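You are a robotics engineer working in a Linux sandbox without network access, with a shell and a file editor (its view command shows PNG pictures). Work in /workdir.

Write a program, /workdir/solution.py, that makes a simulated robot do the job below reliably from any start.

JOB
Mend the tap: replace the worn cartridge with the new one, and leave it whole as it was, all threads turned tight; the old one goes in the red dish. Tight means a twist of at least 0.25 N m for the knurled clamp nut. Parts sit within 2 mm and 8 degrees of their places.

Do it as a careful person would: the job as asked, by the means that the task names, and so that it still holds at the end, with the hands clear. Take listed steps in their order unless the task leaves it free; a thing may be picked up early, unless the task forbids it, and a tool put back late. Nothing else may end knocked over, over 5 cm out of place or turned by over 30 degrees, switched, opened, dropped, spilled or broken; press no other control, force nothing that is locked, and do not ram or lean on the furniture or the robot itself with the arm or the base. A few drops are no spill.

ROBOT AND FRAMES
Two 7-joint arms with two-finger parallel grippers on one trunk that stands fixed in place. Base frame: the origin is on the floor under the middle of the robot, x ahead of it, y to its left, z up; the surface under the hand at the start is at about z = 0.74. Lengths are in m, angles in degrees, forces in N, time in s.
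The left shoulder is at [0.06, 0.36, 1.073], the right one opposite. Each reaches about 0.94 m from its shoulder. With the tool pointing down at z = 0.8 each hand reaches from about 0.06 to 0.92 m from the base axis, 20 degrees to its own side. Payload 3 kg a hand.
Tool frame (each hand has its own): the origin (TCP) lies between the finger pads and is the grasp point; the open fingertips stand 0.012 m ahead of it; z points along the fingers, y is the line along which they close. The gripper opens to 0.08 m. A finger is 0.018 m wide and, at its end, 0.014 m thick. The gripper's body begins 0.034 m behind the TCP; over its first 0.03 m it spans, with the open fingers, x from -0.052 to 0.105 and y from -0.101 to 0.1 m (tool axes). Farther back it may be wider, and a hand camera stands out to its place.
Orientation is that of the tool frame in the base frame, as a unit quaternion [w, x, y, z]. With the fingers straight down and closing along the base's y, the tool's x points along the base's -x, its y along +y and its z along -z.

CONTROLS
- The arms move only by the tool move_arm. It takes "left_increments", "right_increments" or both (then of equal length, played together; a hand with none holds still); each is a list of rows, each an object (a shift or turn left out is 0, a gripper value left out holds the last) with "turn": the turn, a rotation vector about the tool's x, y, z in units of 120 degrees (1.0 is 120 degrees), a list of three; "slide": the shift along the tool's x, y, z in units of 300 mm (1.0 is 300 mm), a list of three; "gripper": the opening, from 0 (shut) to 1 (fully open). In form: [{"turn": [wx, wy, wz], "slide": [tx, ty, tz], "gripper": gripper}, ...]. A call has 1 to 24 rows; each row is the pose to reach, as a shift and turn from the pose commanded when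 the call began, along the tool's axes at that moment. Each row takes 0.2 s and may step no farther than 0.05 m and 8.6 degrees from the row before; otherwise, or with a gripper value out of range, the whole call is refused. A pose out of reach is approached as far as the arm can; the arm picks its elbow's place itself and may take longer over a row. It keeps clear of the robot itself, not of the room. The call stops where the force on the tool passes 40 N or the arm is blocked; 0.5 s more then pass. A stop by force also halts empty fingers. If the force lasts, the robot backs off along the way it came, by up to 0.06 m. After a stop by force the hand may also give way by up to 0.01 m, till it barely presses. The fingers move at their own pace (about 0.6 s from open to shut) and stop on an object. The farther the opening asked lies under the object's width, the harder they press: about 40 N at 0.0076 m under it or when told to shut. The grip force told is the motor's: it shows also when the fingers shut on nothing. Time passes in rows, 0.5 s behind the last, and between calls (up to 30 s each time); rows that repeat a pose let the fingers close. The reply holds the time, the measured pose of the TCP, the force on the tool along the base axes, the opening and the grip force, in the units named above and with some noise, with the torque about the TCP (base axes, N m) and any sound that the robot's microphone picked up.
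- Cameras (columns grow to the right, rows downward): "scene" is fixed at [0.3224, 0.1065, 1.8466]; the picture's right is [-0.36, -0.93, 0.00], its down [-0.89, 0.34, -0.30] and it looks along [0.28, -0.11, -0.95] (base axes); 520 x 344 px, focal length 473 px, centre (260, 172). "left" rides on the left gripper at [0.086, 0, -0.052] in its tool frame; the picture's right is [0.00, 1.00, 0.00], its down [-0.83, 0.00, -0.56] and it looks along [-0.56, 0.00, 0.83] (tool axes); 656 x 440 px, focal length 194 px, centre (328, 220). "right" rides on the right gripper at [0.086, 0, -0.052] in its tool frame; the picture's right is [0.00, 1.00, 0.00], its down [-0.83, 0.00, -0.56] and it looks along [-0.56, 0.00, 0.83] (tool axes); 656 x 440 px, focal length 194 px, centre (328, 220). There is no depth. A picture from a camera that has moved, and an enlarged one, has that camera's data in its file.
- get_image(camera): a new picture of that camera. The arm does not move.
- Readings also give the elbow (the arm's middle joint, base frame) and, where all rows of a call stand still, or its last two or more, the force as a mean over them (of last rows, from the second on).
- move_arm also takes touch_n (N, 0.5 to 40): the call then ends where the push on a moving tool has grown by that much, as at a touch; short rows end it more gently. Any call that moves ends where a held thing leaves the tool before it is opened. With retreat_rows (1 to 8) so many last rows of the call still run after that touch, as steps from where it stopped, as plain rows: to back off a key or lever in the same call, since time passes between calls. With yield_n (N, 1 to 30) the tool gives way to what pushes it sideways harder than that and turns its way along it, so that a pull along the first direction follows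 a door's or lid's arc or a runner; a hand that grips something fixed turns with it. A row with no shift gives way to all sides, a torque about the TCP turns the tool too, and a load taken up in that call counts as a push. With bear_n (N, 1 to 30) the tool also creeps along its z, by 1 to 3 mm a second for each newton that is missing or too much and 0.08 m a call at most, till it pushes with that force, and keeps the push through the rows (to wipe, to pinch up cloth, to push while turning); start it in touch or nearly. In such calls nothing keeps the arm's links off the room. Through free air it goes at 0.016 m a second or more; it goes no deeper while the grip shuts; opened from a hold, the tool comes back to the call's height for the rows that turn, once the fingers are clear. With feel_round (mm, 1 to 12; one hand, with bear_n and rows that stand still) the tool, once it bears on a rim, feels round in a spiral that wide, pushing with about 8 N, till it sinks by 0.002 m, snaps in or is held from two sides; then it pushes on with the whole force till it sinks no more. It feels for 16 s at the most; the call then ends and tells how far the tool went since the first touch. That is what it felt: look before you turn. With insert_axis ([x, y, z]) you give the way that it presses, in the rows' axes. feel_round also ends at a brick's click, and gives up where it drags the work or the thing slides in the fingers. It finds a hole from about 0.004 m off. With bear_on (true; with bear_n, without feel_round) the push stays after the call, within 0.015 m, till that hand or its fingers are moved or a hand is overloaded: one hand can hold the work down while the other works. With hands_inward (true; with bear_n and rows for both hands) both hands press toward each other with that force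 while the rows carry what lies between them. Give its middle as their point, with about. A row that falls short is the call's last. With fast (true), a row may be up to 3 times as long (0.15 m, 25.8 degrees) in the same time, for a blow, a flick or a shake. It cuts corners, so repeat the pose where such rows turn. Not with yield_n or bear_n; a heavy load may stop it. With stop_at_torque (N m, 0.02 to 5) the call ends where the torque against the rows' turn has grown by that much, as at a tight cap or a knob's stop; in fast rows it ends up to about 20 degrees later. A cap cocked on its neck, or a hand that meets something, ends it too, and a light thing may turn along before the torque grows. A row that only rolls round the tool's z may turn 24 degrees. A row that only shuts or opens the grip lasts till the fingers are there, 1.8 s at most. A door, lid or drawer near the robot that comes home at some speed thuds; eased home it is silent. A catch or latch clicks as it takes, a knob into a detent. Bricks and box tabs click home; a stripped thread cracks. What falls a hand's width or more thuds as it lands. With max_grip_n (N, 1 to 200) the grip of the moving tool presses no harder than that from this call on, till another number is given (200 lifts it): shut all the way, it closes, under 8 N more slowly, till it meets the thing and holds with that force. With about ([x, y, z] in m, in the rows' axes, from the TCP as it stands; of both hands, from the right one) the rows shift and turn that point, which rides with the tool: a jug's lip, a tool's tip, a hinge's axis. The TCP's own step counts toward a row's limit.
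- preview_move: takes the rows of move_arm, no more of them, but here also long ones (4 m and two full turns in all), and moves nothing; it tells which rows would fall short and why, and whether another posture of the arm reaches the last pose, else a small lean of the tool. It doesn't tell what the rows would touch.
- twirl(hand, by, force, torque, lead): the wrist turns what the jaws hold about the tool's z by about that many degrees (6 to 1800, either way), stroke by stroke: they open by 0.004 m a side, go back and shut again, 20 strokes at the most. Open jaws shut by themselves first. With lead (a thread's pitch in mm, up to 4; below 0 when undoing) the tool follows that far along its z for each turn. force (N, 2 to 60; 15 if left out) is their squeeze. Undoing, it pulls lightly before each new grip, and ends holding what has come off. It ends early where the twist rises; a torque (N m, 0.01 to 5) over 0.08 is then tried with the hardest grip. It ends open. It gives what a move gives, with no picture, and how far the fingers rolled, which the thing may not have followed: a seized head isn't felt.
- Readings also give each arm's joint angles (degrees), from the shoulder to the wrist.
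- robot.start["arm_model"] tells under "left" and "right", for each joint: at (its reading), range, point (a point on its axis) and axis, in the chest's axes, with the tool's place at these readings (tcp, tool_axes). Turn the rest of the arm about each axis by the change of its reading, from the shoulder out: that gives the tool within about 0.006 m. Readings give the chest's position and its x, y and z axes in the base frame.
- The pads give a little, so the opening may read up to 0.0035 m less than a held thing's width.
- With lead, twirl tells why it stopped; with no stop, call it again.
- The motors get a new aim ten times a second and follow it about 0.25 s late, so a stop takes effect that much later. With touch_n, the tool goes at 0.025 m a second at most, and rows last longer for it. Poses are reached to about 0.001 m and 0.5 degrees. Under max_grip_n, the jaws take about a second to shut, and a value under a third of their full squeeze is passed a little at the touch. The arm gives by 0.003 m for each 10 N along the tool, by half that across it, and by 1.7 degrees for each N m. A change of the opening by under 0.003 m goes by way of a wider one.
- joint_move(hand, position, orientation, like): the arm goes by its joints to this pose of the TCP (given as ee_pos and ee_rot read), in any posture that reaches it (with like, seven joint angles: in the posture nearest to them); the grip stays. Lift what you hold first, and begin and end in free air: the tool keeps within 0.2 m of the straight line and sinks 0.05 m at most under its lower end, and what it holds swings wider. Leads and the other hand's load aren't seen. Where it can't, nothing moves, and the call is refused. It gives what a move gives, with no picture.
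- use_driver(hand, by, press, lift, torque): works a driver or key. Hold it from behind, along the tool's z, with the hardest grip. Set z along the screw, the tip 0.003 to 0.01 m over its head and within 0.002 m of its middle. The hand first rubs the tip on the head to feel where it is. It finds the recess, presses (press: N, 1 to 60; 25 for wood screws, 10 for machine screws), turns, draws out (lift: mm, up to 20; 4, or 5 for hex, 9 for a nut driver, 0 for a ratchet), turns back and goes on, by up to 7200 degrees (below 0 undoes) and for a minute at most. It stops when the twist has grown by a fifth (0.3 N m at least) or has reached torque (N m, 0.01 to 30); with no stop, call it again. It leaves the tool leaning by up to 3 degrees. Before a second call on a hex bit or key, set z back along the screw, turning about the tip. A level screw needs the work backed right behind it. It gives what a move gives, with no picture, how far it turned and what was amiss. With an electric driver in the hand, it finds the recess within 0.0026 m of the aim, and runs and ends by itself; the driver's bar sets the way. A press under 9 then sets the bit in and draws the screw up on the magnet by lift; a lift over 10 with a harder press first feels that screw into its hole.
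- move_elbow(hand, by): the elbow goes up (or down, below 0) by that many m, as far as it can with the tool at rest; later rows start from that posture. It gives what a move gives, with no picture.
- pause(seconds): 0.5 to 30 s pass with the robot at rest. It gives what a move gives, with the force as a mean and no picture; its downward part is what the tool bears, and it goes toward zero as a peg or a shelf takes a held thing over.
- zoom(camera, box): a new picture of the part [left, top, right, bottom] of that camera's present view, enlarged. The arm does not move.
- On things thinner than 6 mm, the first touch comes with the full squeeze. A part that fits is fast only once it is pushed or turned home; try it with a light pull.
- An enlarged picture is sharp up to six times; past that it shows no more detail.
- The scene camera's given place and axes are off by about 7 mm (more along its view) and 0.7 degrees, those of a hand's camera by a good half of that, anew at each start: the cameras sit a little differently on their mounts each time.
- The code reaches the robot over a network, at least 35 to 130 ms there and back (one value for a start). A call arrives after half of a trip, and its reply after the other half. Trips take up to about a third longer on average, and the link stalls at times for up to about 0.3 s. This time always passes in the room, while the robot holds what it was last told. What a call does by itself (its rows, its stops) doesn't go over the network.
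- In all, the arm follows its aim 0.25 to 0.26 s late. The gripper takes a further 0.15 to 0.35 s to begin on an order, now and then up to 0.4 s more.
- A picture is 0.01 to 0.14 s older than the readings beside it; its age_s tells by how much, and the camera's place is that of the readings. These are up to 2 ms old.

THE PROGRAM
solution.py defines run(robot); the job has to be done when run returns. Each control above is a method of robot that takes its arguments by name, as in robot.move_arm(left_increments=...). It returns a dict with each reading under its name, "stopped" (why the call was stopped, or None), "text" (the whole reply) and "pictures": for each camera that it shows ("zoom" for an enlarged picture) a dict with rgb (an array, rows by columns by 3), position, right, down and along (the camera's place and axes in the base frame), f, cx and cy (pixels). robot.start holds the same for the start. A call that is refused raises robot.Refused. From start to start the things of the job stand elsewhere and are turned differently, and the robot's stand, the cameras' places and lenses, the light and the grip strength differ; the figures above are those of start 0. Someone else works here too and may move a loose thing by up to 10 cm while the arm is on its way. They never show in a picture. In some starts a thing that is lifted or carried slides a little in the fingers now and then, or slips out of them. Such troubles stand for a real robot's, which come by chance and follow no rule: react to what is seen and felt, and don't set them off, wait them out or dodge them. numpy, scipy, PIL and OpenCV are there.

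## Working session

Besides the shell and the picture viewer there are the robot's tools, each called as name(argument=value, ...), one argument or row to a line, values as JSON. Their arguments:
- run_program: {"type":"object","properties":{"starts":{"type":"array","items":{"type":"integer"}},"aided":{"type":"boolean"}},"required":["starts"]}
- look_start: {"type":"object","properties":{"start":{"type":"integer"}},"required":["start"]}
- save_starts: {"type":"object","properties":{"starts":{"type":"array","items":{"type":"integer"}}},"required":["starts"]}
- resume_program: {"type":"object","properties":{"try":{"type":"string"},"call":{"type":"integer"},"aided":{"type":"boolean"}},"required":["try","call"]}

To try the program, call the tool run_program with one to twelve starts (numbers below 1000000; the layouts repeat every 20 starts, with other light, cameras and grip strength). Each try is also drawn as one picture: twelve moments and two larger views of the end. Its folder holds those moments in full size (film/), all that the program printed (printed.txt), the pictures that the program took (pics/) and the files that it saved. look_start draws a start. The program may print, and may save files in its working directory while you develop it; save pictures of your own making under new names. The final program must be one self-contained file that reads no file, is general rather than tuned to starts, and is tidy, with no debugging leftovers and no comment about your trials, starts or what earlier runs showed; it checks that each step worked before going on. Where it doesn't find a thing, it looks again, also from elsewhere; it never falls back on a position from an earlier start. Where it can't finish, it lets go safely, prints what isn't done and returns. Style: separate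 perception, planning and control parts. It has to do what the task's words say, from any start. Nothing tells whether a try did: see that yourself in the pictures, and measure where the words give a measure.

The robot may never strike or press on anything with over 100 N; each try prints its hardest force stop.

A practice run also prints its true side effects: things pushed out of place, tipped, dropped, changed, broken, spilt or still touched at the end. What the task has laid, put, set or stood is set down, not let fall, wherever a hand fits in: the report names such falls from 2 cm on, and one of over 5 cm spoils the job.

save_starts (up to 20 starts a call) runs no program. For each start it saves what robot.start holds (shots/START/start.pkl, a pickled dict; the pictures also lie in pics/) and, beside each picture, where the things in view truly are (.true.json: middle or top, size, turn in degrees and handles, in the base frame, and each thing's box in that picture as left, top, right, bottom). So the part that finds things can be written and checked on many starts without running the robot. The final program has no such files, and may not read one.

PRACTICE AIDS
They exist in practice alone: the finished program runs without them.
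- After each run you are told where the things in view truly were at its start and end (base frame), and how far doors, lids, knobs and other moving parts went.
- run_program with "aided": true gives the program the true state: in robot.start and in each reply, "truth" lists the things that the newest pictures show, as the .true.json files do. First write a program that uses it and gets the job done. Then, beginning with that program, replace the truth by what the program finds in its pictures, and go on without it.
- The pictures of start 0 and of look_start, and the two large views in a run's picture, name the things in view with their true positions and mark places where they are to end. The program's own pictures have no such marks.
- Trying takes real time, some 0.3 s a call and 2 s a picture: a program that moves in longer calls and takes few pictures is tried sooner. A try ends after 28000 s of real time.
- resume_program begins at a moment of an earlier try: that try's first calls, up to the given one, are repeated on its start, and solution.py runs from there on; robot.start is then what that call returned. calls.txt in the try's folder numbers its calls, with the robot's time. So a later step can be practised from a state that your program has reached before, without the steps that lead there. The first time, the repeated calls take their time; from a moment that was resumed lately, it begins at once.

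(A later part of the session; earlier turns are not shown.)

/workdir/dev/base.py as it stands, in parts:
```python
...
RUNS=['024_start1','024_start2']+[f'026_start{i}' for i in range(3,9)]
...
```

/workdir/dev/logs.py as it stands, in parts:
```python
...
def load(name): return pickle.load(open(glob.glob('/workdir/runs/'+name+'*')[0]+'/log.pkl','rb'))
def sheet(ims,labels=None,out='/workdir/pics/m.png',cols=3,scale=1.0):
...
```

```bash
cd /workdir && cat src/c_perception.py dev/base.py dev/logs.py
```

```text
# ======================================================================================
# Perception: fitting the models to the edges in pictures
# ======================================================================================


class View:
    """A picture with its camera's pose, and the oriented edges found in it."""

    DIRECTIONS = 12

    def __init__(self, picture, pose, screens=()):
        self.rgb = np.asarray(picture["rgb"], np.float32)
        self.f, self.centre = picture["f"], np.array([picture["cx"], picture["cy"]]) - 0.5
        self.size = np.array(self.rgb.shape[1::-1])
        self.pose, self.screens = pose, list(screens)
        self._edges, self._maps = None, {}

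    @property
    def eye(self):
        return self.pose[:3, 3]

    def project(self, points):
        local = apply(inverse(self.pose), points)
        return self.centre + self.f * local[..., :2] / np.maximum(local[..., 2:], 1e-3)

    def inside(self, pixels, border=3):
        return ((pixels > border) & (pixels < self.size - 1 - border)).all(axis=-1)

    def screened(self, points, others=()):
        hidden = np.zeros(len(points), bool)
        for model, pose in [*self.screens, *others]:
            back = inverse(pose)
            hidden |= model.hides(apply(back, points), apply(back, self.eye))
        return hidden

    def pixels_per_metre(self, point):
        return self.f / max(apply(inverse(self.pose), point)[2], 0.02)

    @property
    def edges(self):
        """The picture's sharp edges: a search tree of their places, their normals' angles, their weights."""
        if self._edges is None:
            image = cv2.GaussianBlur(np.sqrt(self.rgb + 10), (0, 0), 1.0)
            image += image - image.mean(axis=2, keepdims=True)
            gx, gy = (cv2.Sobel(image, -1, *order, scale=1 / 8) for order in ((1, 0), (0, 1)))
            xx, xy, yy = ((a * b).sum(axis=2) for a, b in ((gx, gx), (gx, gy), (gy, gy)))
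            angle = 0.5 * np.arctan2(cv2.GaussianBlur(2 * xy, (0, 0), 1.2), cv2.GaussianBlur(xx - yy, (0, 0), 1.2))
            c, s = np.cos(angle), np.sin(angle)
            strength = np.sqrt(np.maximum(xx * c * c + 2 * xy * c * s + yy * s * s, 0))
            v, u = np.indices(angle.shape, np.float32)
            far, before, after, beyond = (
                cv2.remap(strength, u + k * c, v + k * s, cv2.INTER_LINEAR, borderMode=cv2.BORDER_REPLICATE)
                for k in (-3, -1, 1, 3))
            sharpness = strength - np.minimum(far, beyond)
            peak = (strength >= before) & (strength > after) & (sharpness > max(0.04, 1.5 * np.median(strength)))
            offset = 0.5 * (after - before)[peak] / (2 * strength - before - after)[peak]
            places = np.c_[u[peak] + offset * c[peak], v[peak] + offset * s[peak]]
            self._edges = cKDTree(places), angle[peak], 1 / (1 + (0.17 / sharpness[peak]) ** 2)
        return self._edges

    def evidence(self, pixels, angles, slack):
        """How much more edge there is at these pixels in these directions than in others, within slack pixels."""
        if slack not in self._maps:
            tree, normals, weights = self.edges
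            u, v = np.clip(tree.data.round().astype(int), 0, self.size - 1).T
            maps = np.zeros((self.DIRECTIONS, self.size[1] + 2, self.size[0] + 2), np.float32)
            disc = cv2.getStructuringElement(cv2.MORPH_ELLIPSE, (2 * slack + 1,) * 2)
            for k, layer in enumerate(maps):
                layer[v + 1, u + 1] = weights * np.cos(normals - k * np.pi / self.DIRECTIONS) ** 16
                layer[:] = cv2.GaussianBlur(cv2.dilate(layer, disc), (0, 0), 0.3 + 0.5 * slack)
            maps -= maps.mean(axis=0)
            maps[:, [0, -1]] = maps[:, :, [0, -1]] = 0
            self._maps[slack] = maps
        u, v = np.moveaxis(np.clip(pixels + 1.5, 0, self.size + 1).astype(int), -1, 0)
        direction = np.round(angles * self.DIRECTIONS / np.pi).astype(int) % self.DIRECTIONS
        return self._maps[slack][direction, v, u]


class Outline:
    """The edges of a model that a view would show if the model stood at this pose."""

    def __init__(self, view, model, pose, others=()):
        chosen = model.visible(apply(inverse(pose), view.eye))
        points = apply(pose, model.points[chosen])
        keep = view.inside(view.project(points)) & ~view.screened(points, others)
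        chosen, points = chosen[keep], points[keep]
        self.view, self.local, self.pixels = view, model.points[chosen], view.project(points)
        ahead = points + model.tangents[chosen] @ pose[:3, :3].T * model.lengths[chosen, None]
        along = view.project(ahead) - self.pixels
        self.weights = np.linalg.norm(along, axis=1) * model.weights[chosen]
        self.angles = np.arctan2(along[:, 0], -along[:, 1])
        self.normals = np.c_[np.cos(self.angles), np.sin(self.angles)]

    def thinned(self, count):
        """Keep so many points, evenly spread by weight."""
        if len(self.weights) > count:
            running = np.cumsum(self.weights)
            chosen = np.searchsorted(running, (np.arange(count) + 0.5) * running[-1] / count)
            self.local, self.pixels, self.angles = self.local[chosen], self.pixels[chosen], self.angles[chosen]
            self.weights = np.full(count, running[-1] / count)
        return self

    def support(self, pixels=None, slack=1):
        found = self.view.evidence(self.pixels if pixels is None else pixels, self.angles, slack)
        return found @ self.weights

    def match(self, spread):
        """Pair each point with the like-directed edges about spread pixels round it."""
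        tree, angles, weights = self.view.edges
        _, near = tree.query(self.pixels, k=min(int(6 + 6 * spread), tree.n))
        gaps = tree.data[near] - self.pixels[:, None]
        pull = weights[near] * np.cos(angles[near] - self.angles[:, None]) ** 16
        pull *= np.exp(-0.5 * (gaps ** 2).sum(axis=2) / spread ** 2)
        share = pull ** 2 + 1e-12
        self.targets = self.pixels + (gaps * share[..., None]).sum(axis=1) / share.sum(axis=1)[:, None]
        self.trust = np.sqrt(pull.max(axis=1) * self.weights / 12) / spread

    def errors(self, pose):
        return ((self.view.project(apply(pose, self.local)) - self.targets) * self.normals).sum(axis=1) * self.trust


@dataclass
class Sighting:
    pose: np.ndarray
    score: float


def score(views, model, pose, others=()):
    outlines = [Outline(view, model, pose, others) for view in views]
    return sum(o.support() for o in outlines) / (sum(o.weights.sum() for o in outlines) + 40)


def refine(views, model, guess, freedom, others=(), spreads=(3, 2, 1.5, 1, 1), anchor=None):
    """Draw the model onto the edges nearby; freedom tells how far it may shift and turn from the anchor."""
    pose, freedom = guess, np.asarray(freedom, float)
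    anchor = guess if anchor is None else anchor
    free = np.flatnonzero(freedom)
    steps = np.diag(freedom)[free]
    for spread in spreads:
        outlines = [o for o in (Outline(view, model, pose, others) for view in views) if len(o.pixels)]
        if not outlines:
            break
        for outline in outlines:
            outline.match(spread)

        def errors(trial):
            return np.concatenate([*(o.errors(trial) for o in outlines), difference(trial, anchor)[free] / freedom[free]])

        now = errors(pose)
        slopes = np.array([(errors(nudged(pose, step * 0.01)) - now) / 0.01 for step in steps]).T
        pose = nudged(pose, np.linalg.lstsq(slopes, -now, rcond=None)[0] @ steps)
    return Sighting(pose, score(views, model, pose, others))


def scan(views, model, guesses, reach, others=(), slack=3, keep=4):
    """Slide each guess over a grid within reach (x, y, z); the best few distinct poses."""
    found = []
    for guess in guesses:
        step = 1.2 * slack / max(view.pixels_per_metre(guess[:3, 3]) for view in views)
        axes = [np.arange(-int(r / step), int(r / step) + 1) * step for r in reach]
        shifts = np.stack(np.meshgrid(*axes, indexing="ij"), axis=-1)
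        total, length = np.zeros(shifts.shape[:3]), 40
        for view in views:
            outline = Outline(view, model, guess, others).thinned(160)
            total += outline.support(view.project(apply(guess, outline.local) + shifts[..., None, :]), slack)
            length += outline.weights.sum()
        peaks = total >= ndimage.maximum_filter(total, 3)
        found += [(value / length, guess, shift) for value, shift in zip(total[peaks], shifts[peaks])]
    found.sort(key=lambda entry: -entry[0])
    return [shifted(guess, shift) for _, guess, shift in found[:keep]]


def locate(views, model, guesses, reach, freedom, others=(), slack=3, keep=4):
    poses = scan(views, model, guesses, reach, others, slack, keep)
    return max((refine(views, model, pose, freedom, others) for pose in poses), key=lambda seen: seen.score)


import sys,time; sys.path.insert(0,'/workdir/dev')
from logs import *
np.set_printoptions(precision=3,suppress=True,linewidth=170)
exec(open('/workdir/src/a_geometry.py').read()); exec(open('/workdir/src/b_models.py').read()); exec(open('/workdir/src/c_perception.py').read())
RUNS=['024_start1','024_start2']+[f'026_start{i}' for i in range(3,9)]
def draw(view,items,k=1,crop=None):
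    im=cv2.resize(view.rgb,None,fx=k,fy=k,interpolation=cv2.INTER_CUBIC).clip(0,255).astype(np.uint8)
    for it in items:
        o=Outline(view,*it)
        for p in o.pixels: 
            q=((p+0.5)*k-0.5).round().astype(int); im[q[1],q[0]]=(0,255,0)
            if k>1 or 1: im[q[1]:q[1]+2,q[0]:q[0]+2]=(0,255,0)
    return im
def true_tap(e):
    t=e['truth']['mixer tap']; ax=np.array(t['centre'])-0.0275*heading(t['yaw']); ax[2]=0.74
    return frame(ax,t['yaw'])
CAL=pickle.load(open('/workdir/dev/cal.pkl','rb'))
NAMES=dict(lever='tap lever',dome='chrome dome cover',nut='knurled clamp nut',old='worn cartridge',new='new cartridge')
def true_part(e,n):
    t=e['truth'][NAMES[n]]; p=np.array(t['centre']); p[2]=t['foot_top_z'][0]
    if n=='lever': p-=0.0345*heading(t['yaw'])
    return frame(p,t['yaw'])
MOUNT0=frame([.0864,0,-.0525]); MOUNT0[:3,:3]=Rotation.from_matrix(np.array([[0,1,0],[-.827,0,-.5622],[-.5622,0,.827]]).T).as_matrix()
def tool(e):
    T=frame(e['pos']); T[:3,:3]=e['rot']; return T
def V(e,C=np.eye(4),screens=()): return View(e['pic'],tool(e)@MOUNT0@C,screens)

MOD=dict(lever=HANDLE,dome=COVER,nut=RING_NUT,old=CARTRIDGE,new=CARTRIDGE)
GRIP=dict(lever=0.017,dome=0.0145,nut=0.0145,old=0.052,new=0.052)
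import pickle,glob,numpy as np,cv2
from PIL import Image,ImageDraw
def load(name): return pickle.load(open(glob.glob('/workdir/runs/'+name+'*')[0]+'/log.pkl','rb'))
def sheet(ims,labels=None,out='/workdir/pics/m.png',cols=3,scale=1.0):
    ims=[Image.fromarray(np.clip(i,0,255).astype(np.uint8)).convert('RGB') for i in ims]
    W=int(max(i.width for i in ims)*scale);H=int(max(i.height for i in ims)*scale)
    M=Image.new('RGB',(W*min(cols,len(ims)),H*((len(ims)+cols-1)//cols)))
    for k,i in enumerate(ims):
        if scale!=1: i=i.resize((int(i.width*scale),int(i.height*scale)),Image.LANCZOS)
        if labels: ImageDraw.Draw(i).text((4,4),str(labels[k]),fill=(255,255,0))
        M.paste(i,(W*(k%cols),H*(k//cols)))
    M.save(out)
```

```bash
cd /workdir && cat dev/ctl.py dev/aided.py
```

```text
import numpy as np, time, pickle, re
from scipy.spatial.transform import Rotation as Rot
np.set_printoptions(precision=4,suppress=True,linewidth=160)
UP=np.array([0,0,1.])
def attitude(yaw,lean=0.):
    return Rot.from_euler('ZY',[yaw,-lean],degrees=True).as_matrix()@np.diag([-1.,1,-1])
def unit(yaw): return np.array([np.cos(np.radians(yaw)),np.sin(np.radians(yaw)),0])
def wrap(a,period=360): return (a+period/2)%period-period/2
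ERR=[]
class Link:
    def __init__(s,robot):
        s.robot=robot; s.state=dict(robot.start); s.truth={}; s.n=0; s.heard=''; s.note(robot.start)
    def note(s,r):
        s.state.update(r); s.heard=r.get('heard') or ''
        for t in r.get('truth',[]) or []: s.truth[t['name']]=t
        if s.heard: print('      heard',s.heard,'call',s.n,'t',r['t'])
        if r.get('stopped') and 'as much as was asked' not in r['stopped']: print('      stopped',r['stopped'][:150],'call',s.n)
        return r
    def call(s,name,**k):
        s.n+=1
        return s.note(getattr(s.robot,name)(**k))
class Arm:
    def __init__(s,link,side):
        s.link,s.side=link,side; s.sign=1 if side=='left' else -1
        s.shoulder=np.array([0.06,0.36*s.sign,1.073]); s.resync()
    def read(s,k): return s.link.state[s.side+'_'+k]
    @property
    def pos(s): return np.array(s.read('ee_pos'))
    @property
    def rot(s):
        w,x,y,z=s.read('ee_rot'); return Rot.from_quat([x,y,z,w]).as_matrix()
    @property
    def width(s): return s.read('gripper_width')
    def azimuth(s,p): return np.degrees(np.arctan2(p[1]-s.shoulder[1],p[0]-s.shoulder[0]))
    def angles(s,R):
        yaw=np.degrees(np.arctan2(-R[0,1],R[1,1])); lean=np.degrees(np.arctan2(R[:,2]@unit(yaw),-R[2,2]))
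        est=s.azimuth(s.pos)+s.sign*s.read('joint angles')[6]
        return est+wrap(yaw-est),lean
    @property
    def yaw(s): return s.angles(s.rot)[0]
    def resync(s): s.aim,s.aim_rot,s.doubt=s.pos,s.rot,1.0
    def show(s,tag=''):
        print(f"{tag:12s} #{s.link.n} t={s.link.state['t']:.1f} p={s.pos} yaw={s.yaw:.1f} z={np.degrees(s.rot[:2,2]).round(1)} F={s.read('wrist_force')} T={s.read('ft_torque')} w={s.width} g={s.read('grasp_force')} q={np.round(s.read('joint angles')).astype(int)[[0,1,2,6]]}")
    def play(s,poses,grip=None,gentle=False,**opt):
        rows=[]
        for p,R in poses:
            row=dict(slide=list(s.aim_rot.T@(p-s.aim)/0.3),turn=list(Rot.from_matrix(s.aim_rot.T@R).as_rotvec(degrees=True)/120))
            if grip is not None: row['gripper']=grip/0.08
            rows.append(row)
        r=s.link.call('move_arm',**{s.side+'_increments':rows},**opt)
        start=s.aim; s.aim,s.aim_rot=poses[-1]
        if r['stopped'] or 'bear_n' in opt: s.resync()
        elif np.linalg.norm(s.read('wrist_force'))<2.5:
            way=np.linalg.norm(s.aim-start); s.doubt+=(4*way)**2
            e=s.pos-s.aim; ERR.append((way,s.doubt,gentle,*e,*Rot.from_matrix(s.rot@s.aim_rot.T).as_rotvec(degrees=True)))
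            if np.linalg.norm(e)>0.008: print('   FELL SHORT',s.pos,s.aim); s.resync()
            elif way>0.0015 and gentle:
                s.doubt+=0.01; k=s.doubt/(s.doubt+1); s.doubt*=1-k
                s.aim=s.aim+k*e
                s.aim_rot=Rot.from_rotvec(k*Rot.from_matrix(s.rot@s.aim_rot.T).as_rotvec()).as_matrix()@s.aim_rot
        return r
    def move(s,pos=None,yaw=None,lean=0.,step=0.045,hold=0,**opt):
        pos=s.aim if pos is None else np.array(pos,float)
        while True:
            y0,l0=s.angles(s.aim_rot); y1=y0 if yaw is None else yaw
            d=max(np.linalg.norm(pos-s.aim),np.hypot(y1-y0,lean-l0)*step/8,1e-6)
            n=int(np.ceil(d/step)); m=min(n,20); f=[i/n for i in range(1,m+1)]
            if m==n: f=f[:-1]+[1-r/d for r in (0.02,0.008,0.002) if r<0.7*d/n]+[1]*(1+hold)
            poses=[(s.aim+(pos-s.aim)*t,attitude(y0+(y1-y0)*t,l0+(lean-l0)*t)) for t in f]
            r=s.play(poses,gentle=m==n,**opt)
            if m==n or r['stopped'] or np.linalg.norm(s.pos-poses[-1][0])>0.008: return r
    def grip(s,w,**opt): return s.link.call('move_arm',**{s.side+'_increments':[dict(gripper=w/0.08)]},**opt)
    def yaw_for(s,pos,yaw,period=360,near=None):
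        mid=s.azimuth(pos)-45*s.sign
        near=mid if near is None else near
        return near+wrap(yaw-near,period)
    def look(s,P,size):
        R=s.rot; c=s.pos+R@np.array([0.086,0,-0.052]); v=R.T@(np.array(P)-c)
        z=v@np.array([-.5622,0,.827]); u=328+193.5*v[1]/z; w=220+193.5*(v@np.array([-.827,0,-.5622]))/z
        hh=min(220,max(440/12,193.5*size/z/2)); hw=hh*656/440
        u=np.clip(u,hw,656-hw); w=np.clip(w,hh,440-hh)
        return s.link.call('zoom',camera=s.side,box=[u-hw,w-hh,u+hw,w+hh])['pictures']['zoom']
LOG=[]
NAMES=dict(lever='tap lever',dome='chrome dome cover',nut='knurled clamp nut',old='worn cartridge',new='new cartridge')
GRIP=dict(lever=0.017,dome=0.0145,nut=0.0145,old=0.052,new=0.052)
SEAT=dict(lever=0.134,dome=0.107,nut=0.108,old=0.080,new=0.080)
OPEN=dict(lever=0.07,dome=0.08,nut=0.075,old=0.06,new=0.06)
ZT=0.74
def run(robot):
    L=Link(robot); A=dict(left=Arm(L,'left'),right=Arm(L,'right')); R=A['right']; T=L.truth
    def snap(a,tag,P=None,size=None):
        pic=a.look(P,size) if P is not None else L.call('get_image',camera=a.side)['pictures'][a.side]
        LOG.append(dict(tag=tag,call=L.n,side=a.side,pos=a.pos,rot=a.rot,width=a.width,pic=pic,truth={k:dict(v) for k,v in T.items()}))
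    def where(n):
        t=T[NAMES[n]]; p=np.array(t['centre']); p[2]=t['foot_top_z'][0]
        if n=='lever': p-=0.0345*unit(t['yaw'])
        return p,t['yaw'],t['tilt']
    def inhand(a,n,tag):
        snap(a,f'held {n} {tag}',a.pos+a.rot@[0,0,0.01 if n in('old','new') else 0],0.09)
        p,y,tilt=where(n); o=a.rot.T@(p-a.pos)
        print(f'   held {n} {tag}: off {(o*1000).round(1)} yaw {wrap(y-a.yaw):.1f} tilt {tilt} w {a.width}')
        if a.width<0.01: raise RuntimeError('lost')
        return p-a.pos
    def travel(a,p,yaw,z=0.965):
        if a.pos[2]<z-0.005: a.move([*a.aim[:2],z])
        a.move([p[0],p[1],max(z,p[2])],yaw)
    def fetch(a,n,yaw_of):
        for k in range(3):
            p,y,tilt=where(n); yaw=yaw_of(p,y)
            travel(a,p,yaw); a.move(p+UP*(GRIP[n]+0.10),grip=OPEN[n],hold=1)
            snap(a,'hover '+n,p+UP*0.02,0.11)
            q=where(n)[0]
            if np.linalg.norm(q-p)>0.003: print('   MOVED at hover',n,p,q); continue
            a.move(p+UP*(GRIP[n]+0.04)); a.move(p+UP*GRIP[n],step=0.005,touch_n=5)
            snap(a,'at '+n,p+UP*GRIP[n],0.10)
            q=where(n)[0]
            if np.linalg.norm(q-p)>0.003: print('   MOVED at grasp',n,p,q); continue
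            a.grip(0,max_grip_n=200); a.show('shut '+n)
            a.move(a.aim+UP*0.02,step=0.005); a.move([*a.aim[:2],0.965])
            return inhand(a,n,'lifted')
    def put(a,n,p,yaw):
        travel(a,p,yaw); a.move(p+UP*(GRIP[n]+0.012)); inhand(a,n,'low')
        a.move(p+UP*(GRIP[n]-0.008),step=0.002,touch_n=3); a.show('down '+n)
        a.grip(OPEN[n]); a.move(a.aim+UP*0.10); snap(a,'put '+n,p+UP*0.02,0.11); print('   put',n,where(n))
    def spot(taken):
        obst=[(np.array(T[k]['centre'][:2]),r) for k,r in [('mixer tap',0.11),('red dish',0.075),('grey parts tray',0.13),('new cartridge',0.04)] if k in T]+[(t[:2],0.05) for t in taken]
        best=None
        for x in np.arange(0.49,0.78,0.01):
            for y in np.arange(-0.56,0.1,0.01):
                c=min(np.hypot(x-o[0],y-o[1])-r for o,r in obst); d=np.hypot(x-.06,y+.36)
                if 'tap leaflet' in T:
                    t=T['tap leaflet']; v=np.array([x,y,0])-t['centre']; c=min(c,np.hypot(max(0,abs(v@unit(t['yaw']))-0.21),max(0,abs(v@unit(t['yaw']+90))-0.097))-0.09)
                c=min(c,np.hypot(x-axis[0]-0.07*unit(ty)[0],y-axis[1]-0.07*unit(ty)[1])-0.10)
                sc=min(c,0.08)-0.03*np.hypot(x-axis[0],y-axis[1])
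                if d<0.72 and (best is None or sc>best[0]): best=(sc,x,y)
        return np.array([best[1],best[2],ZT])
    def tap():
        t=T['mixer tap']; return np.array([*(np.array(t['centre'])-0.0275*unit(t['yaw']))[:2],ZT]),t['yaw']
    try:
        for a,y in ((A['left'],0.28),(R,-0.25)):
            a.move([*a.aim[:2],max(1.15,a.aim[2])]); a.move([0.49,y,1.15],0); snap(a,'overview')
        A['left'].move([0.42,0.45,1.15])
        axis,ty=tap(); axis[:2]=(axis[:2]+where('dome')[0][:2]+where('lever')[0][:2])/3; off=axis-tap()[0]
        for yaw,lean,h,back in [(-50,0,0.27,0),(20,-18,0.25,0.03),(90,15,0.25,0.05),(160,0,0.27,0),(ty+180,0,0.21,0)]:
            R.move(axis+UP*h-back*unit(yaw)*np.sign(lean),yaw,lean,hold=1); snap(R,'calib',axis+UP*0.08+0.01*unit(ty),0.16)
        taken=[]
        def at_tap(a,n,yaw):
            nonlocal axis,ty
            travel(a,axis,yaw); snap(a,'tap '+n,axis+UP*0.07,0.15); p,ty=tap()
            if np.linalg.norm(p+off-axis)>0.0012: print('   TAP MOVED',p+off-axis); axis=p+off
        for n in ('lever','dome','nut','old'):
            yaw=R.yaw_for(axis,ty+180) if n in('lever','old') else 60
            at_tap(R,n,yaw); g=axis+UP*(SEAT[n]+GRIP[n])
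            R.move(g+UP*0.04,grip=OPEN[n]); R.move(g,step=0.005,touch_n=5); snap(R,'attap '+n,g,0.10); R.show('at '+n)
            if n=='nut':
                for k in range(4):
                    r=L.call('twirl',hand='right',by=-1500,force=20,lead=-2); R.resync(); R.show('twirl'); print('    ',r.get('fingers rolled'),r.get('strokes'),r['text'][:200].split('\n')[0])
                    if 'come off' in r['text']: break
            R.grip(0,max_grip_n=200); R.show('shut '+n)
            R.move(R.aim+UP*(0.045 if n=='old' else 0.035),step=0.004); R.move([*R.aim[:2],0.965]); inhand(R,n,'lifted')
            if n=='old': p=np.array(T['mixer scrap']['top']); put(R,n,p,R.yaw_for(p,60))
            else:
                p=spot(taken); print('spot',p); taken+=[p]+([p+0.05*unit(-90)] if n=='lever' else []); put(R,n,p,90 if n=='lever' else 60)
        c=where('new')[0]
        a=R if np.linalg.norm(c[:2]-R.shoulder[:2])<0.775 else A['left']
        if a is not R: R.move([*R.aim[:2],1.0]); R.move([0.42,-0.45,1.1],30)
        for n in ('new','nut','dome','lever'):
            if n=='new': o=fetch(a,n,lambda p,y:a.yaw_for(p,y,180))
            elif n=='lever': o=fetch(a,n,lambda p,y:a.yaw_for(p,y+180))
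            else: o=fetch(a,n,lambda p,y:60)
            rel=wrap(where(n)[1]-a.yaw)
            yaw=a.yaw_for(axis,ty-rel,180) if n=='new' else a.yaw_for(axis,ty-rel) if n=='lever' else 60
            at_tap(a,n,yaw); o=inhand(a,n,'above'); o[:2]*=np.linalg.norm(o[:2])>0.0013
            g=axis+UP*SEAT[n]-o
            a.move(g+UP*dict(new=0.043,nut=0.05,dome=0.05,lever=0.025)[n],hold=1); a.show('over '+n); inhand(a,n,'over')
            a.move(g-UP*0.006,step=0.003,touch_n=4); a.show('touch '+n); print('      gap',((a.pos-g)*1000).round(1))
            if a.pos[2]>g[2]+(0.0085 if n=='nut' else 0.002) or (n=='lever' and 'snap' not in L.heard):
                r=a.play([(a.aim,a.aim_rot)]*3,bear_n=8,feel_round=3); a.show('  feel '+n); print('      gap',((a.pos-g)*1000).round(1),r['stopped'])
            if n=='nut':
                for k in range(4):
                    r=L.call('twirl',hand='right',by=1500,force=20,lead=2,torque=0.4); R.resync(); R.show('twirl'); print('    ',r.get('fingers rolled'),r.get('strokes'),r['text'][:200].split('\n')[0])
                    if 'rose' in r['text']: break
            a.grip(OPEN[n]); snap(a,'seated '+n,g,0.10); print('   seated',n,where(n),tap(),axis)
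            a.move([*a.aim[:2],0.965]); snap(a,'after '+n,axis+UP*0.07,0.15)
            if a is not R: a.move([0.42,0.45,1.15],0); a=R
        R.move([0.45,-0.3,1.1],30)
    except RuntimeError as e:
        print('ERR',e); snap(R,'lost')
    finally:
        pickle.dump(LOG,open('log.pkl','wb')); np.save('err.npy',np.array(ERR))
```

```bash
cd /workdir && cat > dev/t13.py <<'E'
from base import *
ims=[];lab=[]
for r in RUNS[:6]:
    L=load(r)
    for e in L:
        if e['tag']=='overview': ims.append(e['pic']['rgb']); lab.append(r+e['side'])
sheet(ims,lab,cols=3,scale=0.9)
e=L[0]
for k,v in L[-1]['truth'].items(): print(k,{a:b for a,b in v.items() if a not in('name','box')})
print([e['tag'] for e in L])
E
cd dev && python t13.py; cat t11.py; cat t10.py | head -60
```

```text
mixer tap {'centre': [0.606, -0.14, 0.798], 'size': [0.185, 0.11, 0.117], 'yaw': -90.0, 'tilt': 0, 'foot_top_z': [0.74, 0.857]}
new cartridge {'centre': [0.606, -0.112, 0.856], 'size': [0.035, 0.035, 0.073], 'yaw': 90.0, 'tilt': 0, 'foot_top_z': [0.82, 0.893]}
chrome dome cover {'centre': [0.607, -0.112, 0.859], 'size': [0.056, 0.056, 0.025], 'yaw': -87.0, 'tilt': 0, 'foot_top_z': [0.847, 0.872]}
tap lever {'centre': [0.606, -0.146, 0.892], 'size': [0.111, 0.042, 0.036], 'yaw': -90.0, 'tilt': 0, 'foot_top_z': [0.874, 0.91]}
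mixer scrap {'top': [0.729, -0.359, 0.744], 'size': [0.112, 0.112], 'yaw': -97.0}
grey parts tray {'centre': [0.659, 0.109, 0.746], 'size': [0.24, 0.17, 0.013], 'yaw': -107.0, 'tilt': 0, 'foot_top_z': [0.74, 0.753]}
red dish {'centre': [0.729, -0.359, 0.751], 'size': [0.12, 0.12, 0.022], 'yaw': -97.0, 'tilt': 0, 'foot_top_z': [0.74, 0.762]}
tap leaflet {'centre': [0.962, -0.192, 0.873], 'size': [0.42, 0.193, 0.265], 'yaw': -77.0, 'tilt': 0, 'foot_top_z': [0.74, 1.005]}
knurled clamp nut {'centre': [0.606, -0.112, 0.855], 'size': [0.049, 0.049, 0.014], 'yaw': 78.0, 'tilt': 0, 'foot_top_z': [0.848, 0.862]}
worn cartridge {'centre': [0.729, -0.359, 0.78], 'size': [0.035, 0.035, 0.073], 'yaw': -115.0, 'tilt': 0, 'foot_top_z': [0.744, 0.817]}
paddle wheel {'centre': [0.925, -0.545, 0.769], 'size': [0.058, 0.108, 0.058], 'yaw': -100.0, 'tilt': 0, 'foot_top_z': [0.74, 0.798]}
['overview', 'overview', 'calib', 'calib', 'calib', 'calib', 'calib', 'tap lever', 'attap lever', 'held lever lifted', 'held lever low', 'put lever', 'tap dome', 'attap dome', 'held dome lifted', 'held dome low', 'put dome', 'tap nut', 'attap nut', 'held nut lifted', 'held nut low', 'put nut', 'tap old', 'attap old', 'held old lifted', 'held old low', 'put old', 'hover new', 'at new', 'held new lifted', 'tap new', 'held new above', 'held new over', 'seated new', 'after new', 'hover nut', 'at nut', 'held nut lifted', 'tap nut', 'held nut above', 'held nut over', 'seated nut', 'after nut', 'hover dome', 'at dome', 'held dome lifted', 'tap dome', 'held dome above', 'held dome over', 'seated dome', 'after dome', 'hover lever', 'at lever', 'held lever lifted', 'tap lever', 'held lever above', 'held lever over', 'seated lever', 'after lever']
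exec(open('/workdir/dev/base.py').read())
ims=[];lab=[];R={}
for run in RUNS:
    L=load(run); C,T=CAL[run]
    for e in L:
        t=e['tag'].split()
        if e['side']!='right' or t[0]!='held' or e['width']<0.01 or t[2]=='above': continue
        n=t[1]; H=tool(e); G=gripper(round(e['width']*1000)); v=View(e['pic'],MOUNT0@C,[(G,np.eye(4))]); true=inverse(H)@true_part(e,n); t0=time.time()
        spin=0 if n in('dome','nut') else round(np.degrees(np.arctan2(true[1,0],true[0,0]))/180)*180
        g=frame([0,0,GRIP[n]],spin,0,180)
        gs=[nudged(g,[0,0,.004,0,0,a]) for a in((0,) if n in('dome','nut') else(-8,-4,0,4,8))]
        best=max((refine([v],MOD[n],p,[.002,.0004,.005,.7,3,0 if n in('dome','nut') else 6]) for p in scan([v],MOD[n],gs,(.004,.001,.009),keep=5)),key=lambda s:s.score)
        d=difference(best.pose,true); w=difference(best.pose,g)
        R.setdefault(n,[]).append([best.score,*d[:3]*1000,0 if n in('dome','nut') else d[5],np.hypot(*w[3:5])-e['truth'][NAMES[n]]['tilt']])
        if np.abs(d[:3]).max()>.0011 or abs(R[n][-1][4])>1.5 or abs(R[n][-1][5])>1.5: print(run[4:],e['tag'].ljust(18),round(best.score,2),'err',(d[:3]*1000).round(1),'' if n in('dome','nut') else round(d[5],1),'| dev',(w[:3]*1000).round(1),w[3:].round(1),'tilt',e['truth'][NAMES[n]]['tilt'],round(time.time()-t0,1))
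        if run in('026_start6','026_start8','026_start4') and t[2]!='lifted':
            im=draw(v,[(MOD[n],best.pose)]); 
            for s in G.solids[:5]:
                p=v.project(s.hull.points[s.hull.points[:,2]>-0.04]); cv2.polylines(im,[cv2.convexHull(p.clip(-5000,5000).astype(np.int32))],True,(255,0,255))
            ims.append(im); lab.append(e['tag'])
sheet(ims[:12],lab,cols=4,scale=.7)
for n,r in R.items(): r=np.array(r); print(n,len(r),'min score',r[:,0].min().round(2),'mean',r.mean(0).round(2),'std',r.std(0).round(2))
exec(open('/workdir/dev/base.py').read())
xs=np.arange(1.2,0.25,-0.003); ys=np.arange(0.85,-0.85,-0.003)
X=np.stack(np.broadcast_arrays(xs[:,None],ys[None,:],0.74),-1); ims=[]
for run in RUNS:
    L=load(run)
    for e in L[:2]:
        v=V(e); uv=v.project(X).astype(np.float32); ims.append(cv2.remap(v.rgb,uv[...,0],uv[...,1],cv2.INTER_LINEAR))
sheet(ims,[r for r in RUNS for _ in(0,1)],cols=4,scale=.85)
sheet([np.array(Image.open(f'shots/{s}/pics/000_scene.png').convert('RGB')) for s in range(20)],list(range(20)),out='pics/m2.png',cols=5,scale=.75)
```

View /workdir/pics/m.png

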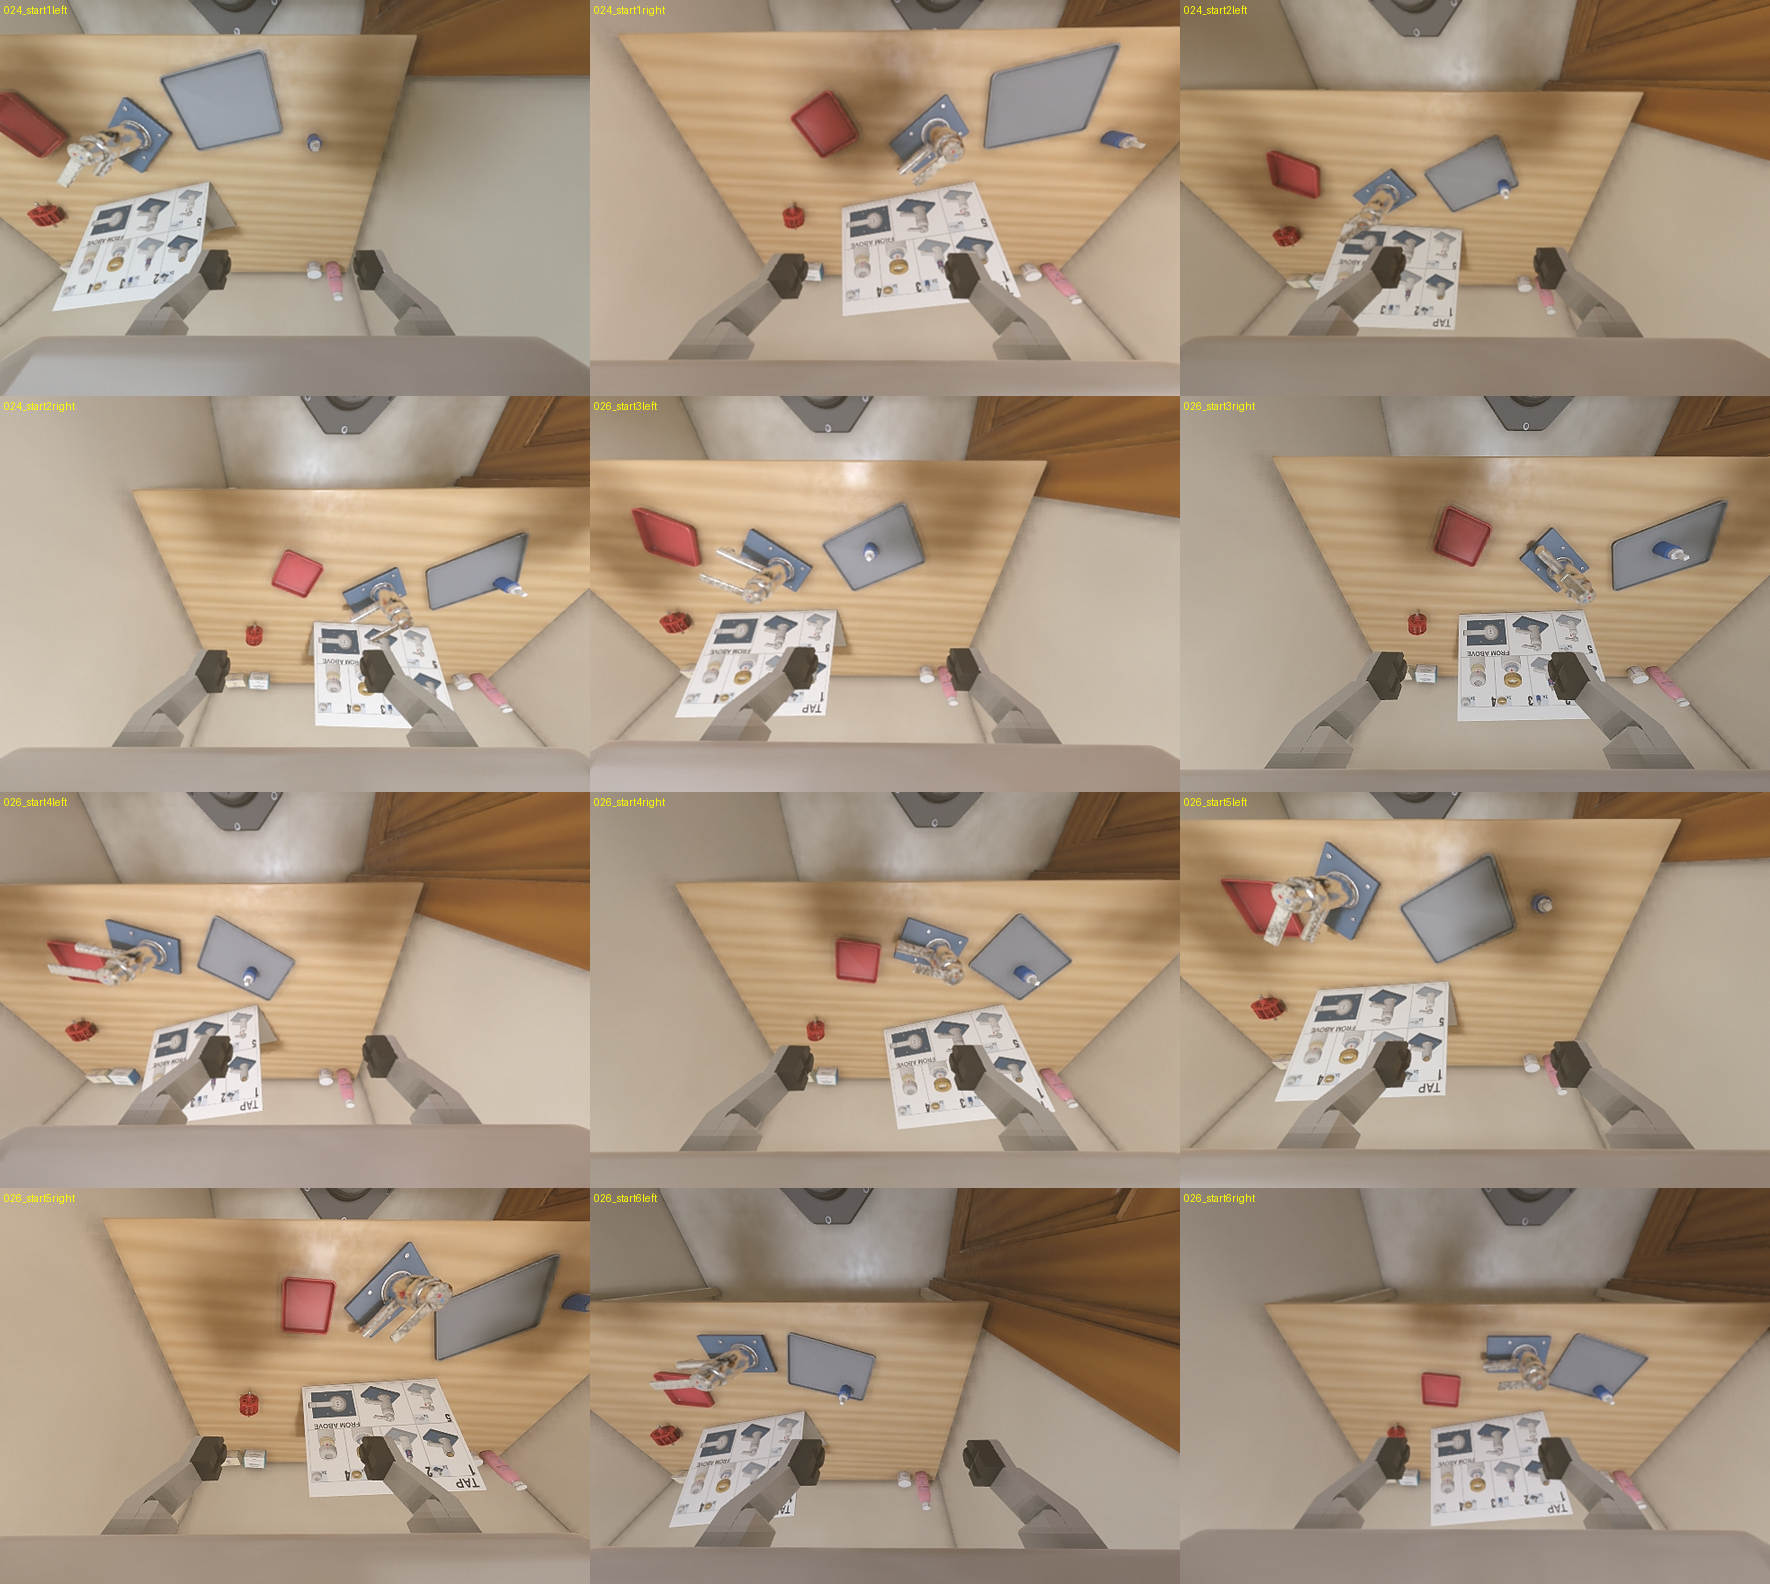

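View /workdir/pics/m2.png

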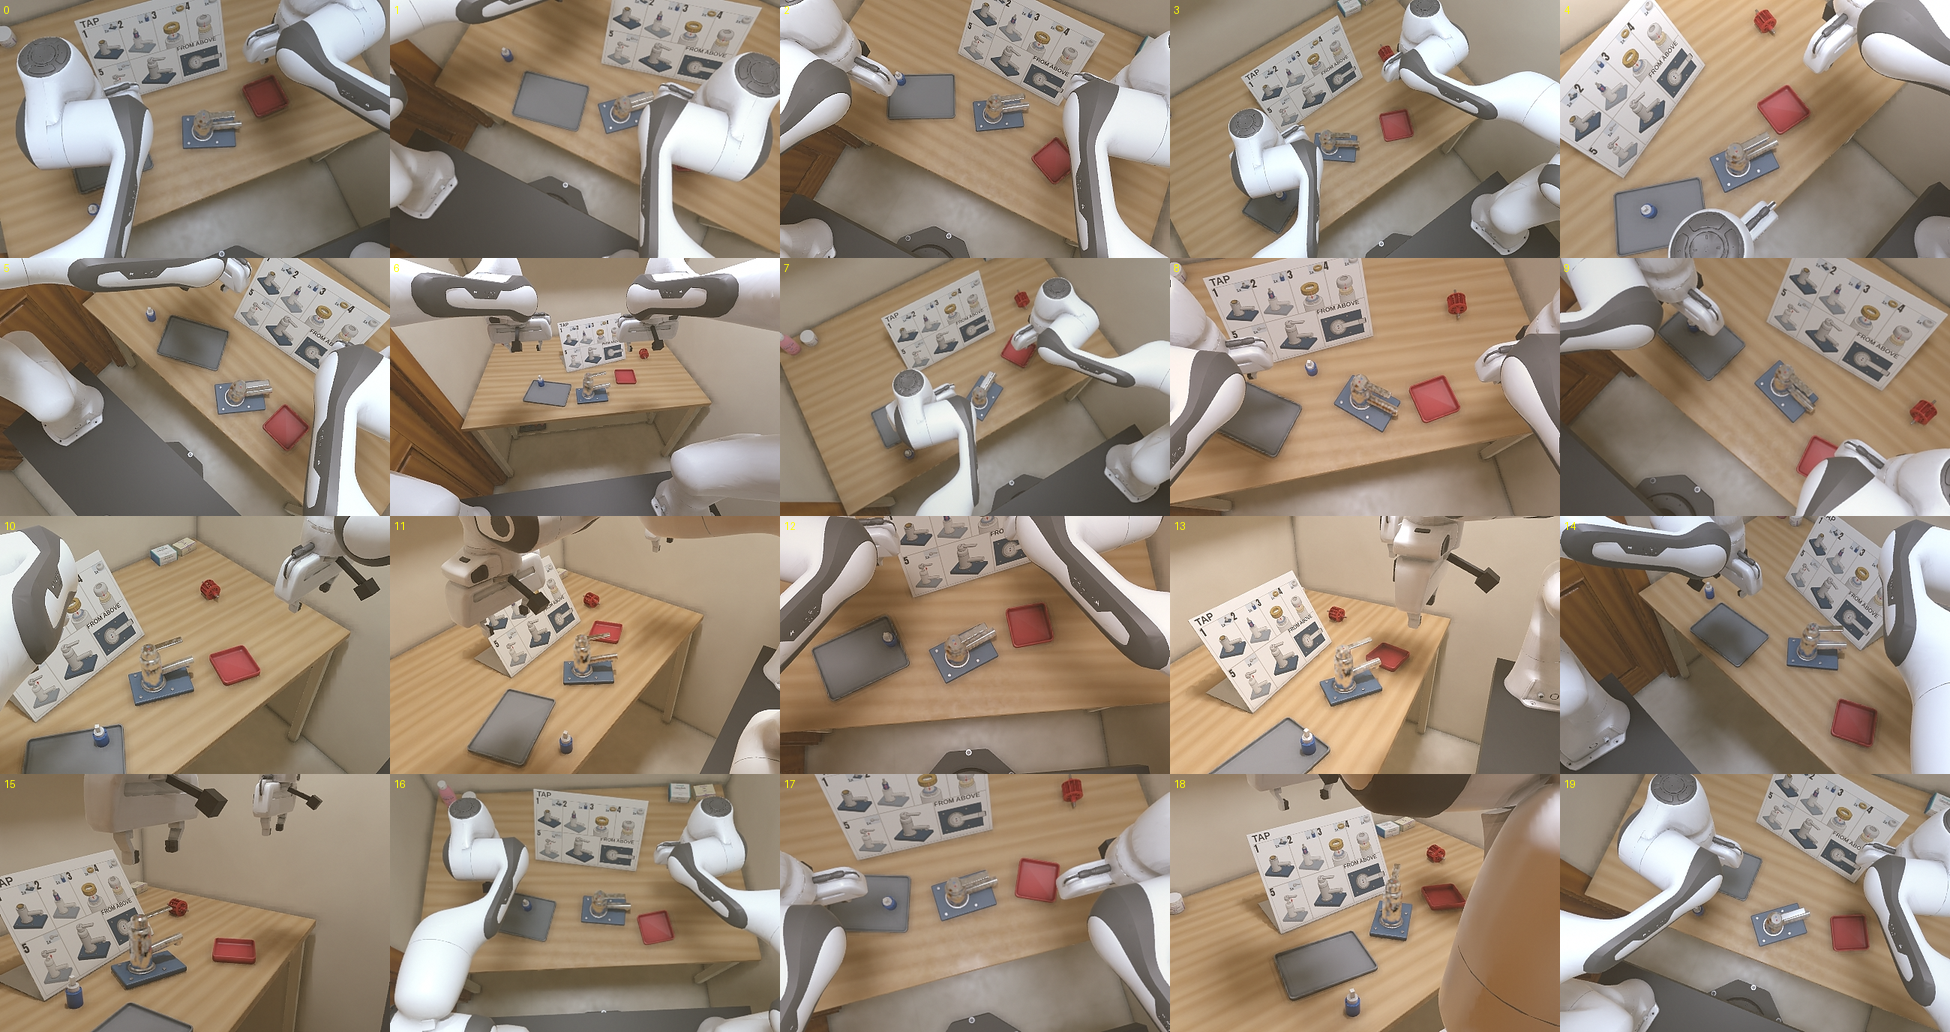

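```bash
cd /workdir && grep -l "cal.pkl" dev/*.py; cat dev/t8.py | head -50; echo ------; grep -n -A12 "shut new" runs/026_start8/printed.txt | cut -c1-220; ls runs/026_start8; cat dev/mk.sh
```

```text
dev/base.py
dev/t5.py
exec(open('/workdir/dev/base.py').read()); exec(open('/workdir/dev/pm.py').read())
import os
d=pickle.load(open('dev/dims.pkl','rb')) if os.path.exists('dev/dims.pkl') else D0
M={k:f(d) for k,f in BUILD.items()}; ims=[]
for run,idx in(('026_start5',(3,4,8,12,17,22)),('026_start7',(4,10,11,16,21,26))):
    L=load(run); C,T=CAL[run]
    for i in idx:
        e=L[i]; v=V(e,C,[(fingers(e['width']),tool(e))]); t=e['tag'].split()
        if t[0] in('calib','tap','attap'):
            st=dict(calib='lever dome',lever='lever dome',dome='dome old',nut='nut old',old='old')[t[-1]].split()
            it=[(M['tap'],T)]+[(M[n],T@frame([0,0,SEAT[n]])) for n in st]
            ims.append(draw(v,[(m,p,[o for o in it if o[0] is not m]) for m,p in it]))
        else:
            g=true_part(e,t[1]); s=refine([v],M[t[1]],g,[.001,.001,.0002,0,0,2]); print(e['tag'],s.score,difference(s.pose,g)*[1e3,1e3,1e3,1,1,1]); ims.append(draw(v,[(M[t[1]],s.pose)]))
sheet(ims)
------
34:shut new     #96 t=222.7 p=[0.7411 0.0059 0.7925] yaw=69.5 z=[0.  0.2] F=[0.8, 0.6, 1.0] T=[0.01, 0.0, -0.01] w=0.0241 g=27.0 q=[ 13  66  26 -30]
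35-      heard thud call 98 t 226.8
36-      stopped stopped in row 7 (right hand): the held thing left the tool; the commanded pose is now the measured one call 98
37-   held new lifted: off [ 87.3 -27.  230.6] yaw 162.6 tilt 90 w 0.0003
38-ERR lost
calls.txt
err.npy
film
film.png
log.pkl
pics
printed.txt
solution.py
#!/bin/bash
cat /workdir/dev/xlib.py - > /workdir/solution.py
```

```bash
cd /workdir && python - <<'E'
import pickle,json,glob,numpy as np
for s in range(20):
    d=pickle.load(open(f'shots/{s}/start.pkl','rb'))
    T={}
    for f in glob.glob(f'shots/{s}/pics/*.true.json'):
        j=json.load(open(f)); j=j if isinstance(j,list) else j.get('things',j)
        for t in j: T[t['name']]=t
    g=lambda n:(np.round(T[n]['centre'][:2],2).tolist() if n in T else None)
    print(s,np.round(d['left_ee_pos'],2),np.round(d['right_ee_pos'],2),'dome',g('chrome dome cover'),'new',g('new cartridge'),'dish',g('red dish'))
E
```

```text
0 [0.61 0.2  1.15] [ 0.63 -0.23  1.14] dome [0.62, -0.05] new [0.51, 0.34] dish [0.66, -0.29]
1 [0.67 0.11 1.13] [ 0.46 -0.28  1.14] dome [0.52, -0.12] new [0.53, 0.33] dish [0.5, -0.39]
2 [0.5  0.28 1.18] [ 0.65 -0.23  1.19] dome [0.7, 0.02] new [0.67, 0.37] dish [0.64, -0.24]
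3 [0.55 0.16 1.15] [ 0.56 -0.31  1.15] dome [0.62, -0.01] new [0.57, 0.24] dish [0.54, -0.28]
4 [0.41 0.06 1.09] [ 0.52 -0.33  1.18] dome [0.58, -0.11] new [0.65, 0.15] dish [0.62, -0.32]
5 [0.53 0.2  1.15] [ 0.49 -0.22  1.19] dome [0.44, -0.02] new [0.47, 0.43] dish [0.48, -0.22]
6 [0.51 0.13 1.14] [ 0.46 -0.29  1.14] dome [0.61, -0.11] new [0.73, 0.15] dish None
7 [0.52 0.22 1.15] [ 0.56 -0.21  1.13] dome [0.56, 0.01] new [0.51, 0.36] dish [0.67, -0.25]
8 [0.58 0.14 1.12] [ 0.46 -0.4   1.17] dome [0.62, -0.13] new [0.74, 0.01] dish [0.57, -0.34]
9 [0.57 0.14 1.13] [ 0.54 -0.36  1.13] dome [0.68, -0.07] new [0.65, 0.26] dish [0.57, -0.3]
10 [0.66 0.19 1.11] [ 0.43 -0.29  1.14] dome [0.72, -0.09] new [0.66, 0.11] dish [0.62, -0.32]
11 [0.56 0.37 1.16] [ 0.51 -0.2   1.15] dome [0.63, 0.05] new [0.48, 0.32] dish [0.69, -0.19]
12 [0.61 0.17 1.12] [ 0.61 -0.22  1.14] dome [0.5, -0.01] new [0.56, 0.18] dish [0.57, -0.22]
13 [0.33 0.05 1.14] [ 0.49 -0.29  1.14] dome [0.58, -0.1] new [0.55, 0.13] dish [0.52, -0.32]
14 [0.49 0.24 1.1 ] [ 0.66 -0.16  1.15] dome [0.67, 0.08] new [0.61, 0.51] dish [0.58, -0.18]
15 [0.49 0.18 1.13] [ 0.48 -0.3   1.1 ] dome [0.72, -0.05] new [0.76, 0.13] dish [0.56, -0.28]
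16 [0.54 0.33 1.14] [ 0.55 -0.22  1.1 ] dome [0.55, 0.03] new [0.57, 0.3] dish [0.46, -0.19]
17 [0.61 0.18 1.13] [ 0.51 -0.33  1.16] dome [0.64, -0.07] new [0.67, 0.12] dish [0.63, -0.32]
18 [0.58 0.23 1.19] [ 0.56 -0.2   1.09] dome [0.58, -0.02] new [0.41, 0.26] dish [0.57, -0.26]
19 [0.5  0.23 1.12] [ 0.61 -0.21  1.09] dome [0.45, 0.02] new [0.41, 0.27] dish [0.52, -0.24]
```

```bash
cd /workdir && cat dev/t5.py; sed -n 94,100p runs/026_start8/calls.txt | cut -c1-400; grep -n "thud\|left the\|MOVED" runs/02[4-7]*/printed.txt | cut -c1-200
```

```text
exec(open('/workdir/dev/base.py').read())
obs,T0=pickle.load(open('/tmp/obs.pkl','rb'))
def res(x):
    bx,by,bz,dx,dy,dz,bx2,k1=x[:8]; P=np.array([(a,b,bz) for a in(-bx,bx2) for b in(-by,by)]+[(dx,-dy,dz),(dx,dy,dz)])*MM
    q=x[8:].reshape(-1,10); out=[]
    TT=[nudged(T0[r],[q[r,6]*MM,q[r,7]*MM,0,0,0,q[r,8]]) for r in range(8)]; CC=[nudged(np.eye(4),np.r_[q[r,:3]*MM,q[r,3:6]]) for r in range(8)]
    for r,G,f,c,k,uv in obs:
        l=apply(inverse(G@CC[r])@TT[r],P[k]); n=l[:2]/l[2]; out.append(c+f*n*(1+q[r,9]*FREEF/100+k1*FREEF*(n@n)/100)-uv)
    return np.r_[np.ravel(out),q[:,9]*.01,k1*.01,(bx-bx2)*100,(bz-22)*ZF]
for FREEF,ZF in ((0,0),(0,100)):
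    x0=np.r_[45,40,23,0,5,162,45,0,np.zeros(80)]
    s=least_squares(res,least_squares(res,x0,loss='soft_l1',f_scale=1).x,loss='cauchy',f_scale=0.5)
    print(s.x[:8]); print(s.x[8:].reshape(-1,10)); e=np.linalg.norm(res(s.x)[:2*len(obs)].reshape(-1,2),axis=1); print(np.percentile(e,[50,75,90,97]))
    if FREEF==0: pickle.dump({RUNS[r]:(nudged(np.eye(4),np.r_[q[:3]*MM,q[3:6]]),nudged(T0[r],[q[6]*MM,q[7]*MM,0,0,0,q[8]])) for r,q in enumerate(s.x[8:].reshape(-1,10))},open('/workdir/dev/cal.pkl','wb'))
94 221.1 s move_arm
95 221.2 s zoom
96 222.7 s move_arm
97 224.5 s move_arm
98 226.8 s move_arm
99 226.8 s zoom
100 226.9 s get_image
runs/024_start1/printed.txt:17:   TAP MOVED [-0.001 -0.001  0.   ]
runs/026_start4/printed.txt:58:   MOVED at grasp dome [ 0.489 -0.421  0.74 ] [ 0.522 -0.515  0.74 ]
runs/026_start8/printed.txt:35:      heard thud call 98 t 226.8
runs/026_start8/printed.txt:36:      stopped stopped in row 7 (right hand): the held thing left the tool; the commanded pose is now the measured one call 98
```

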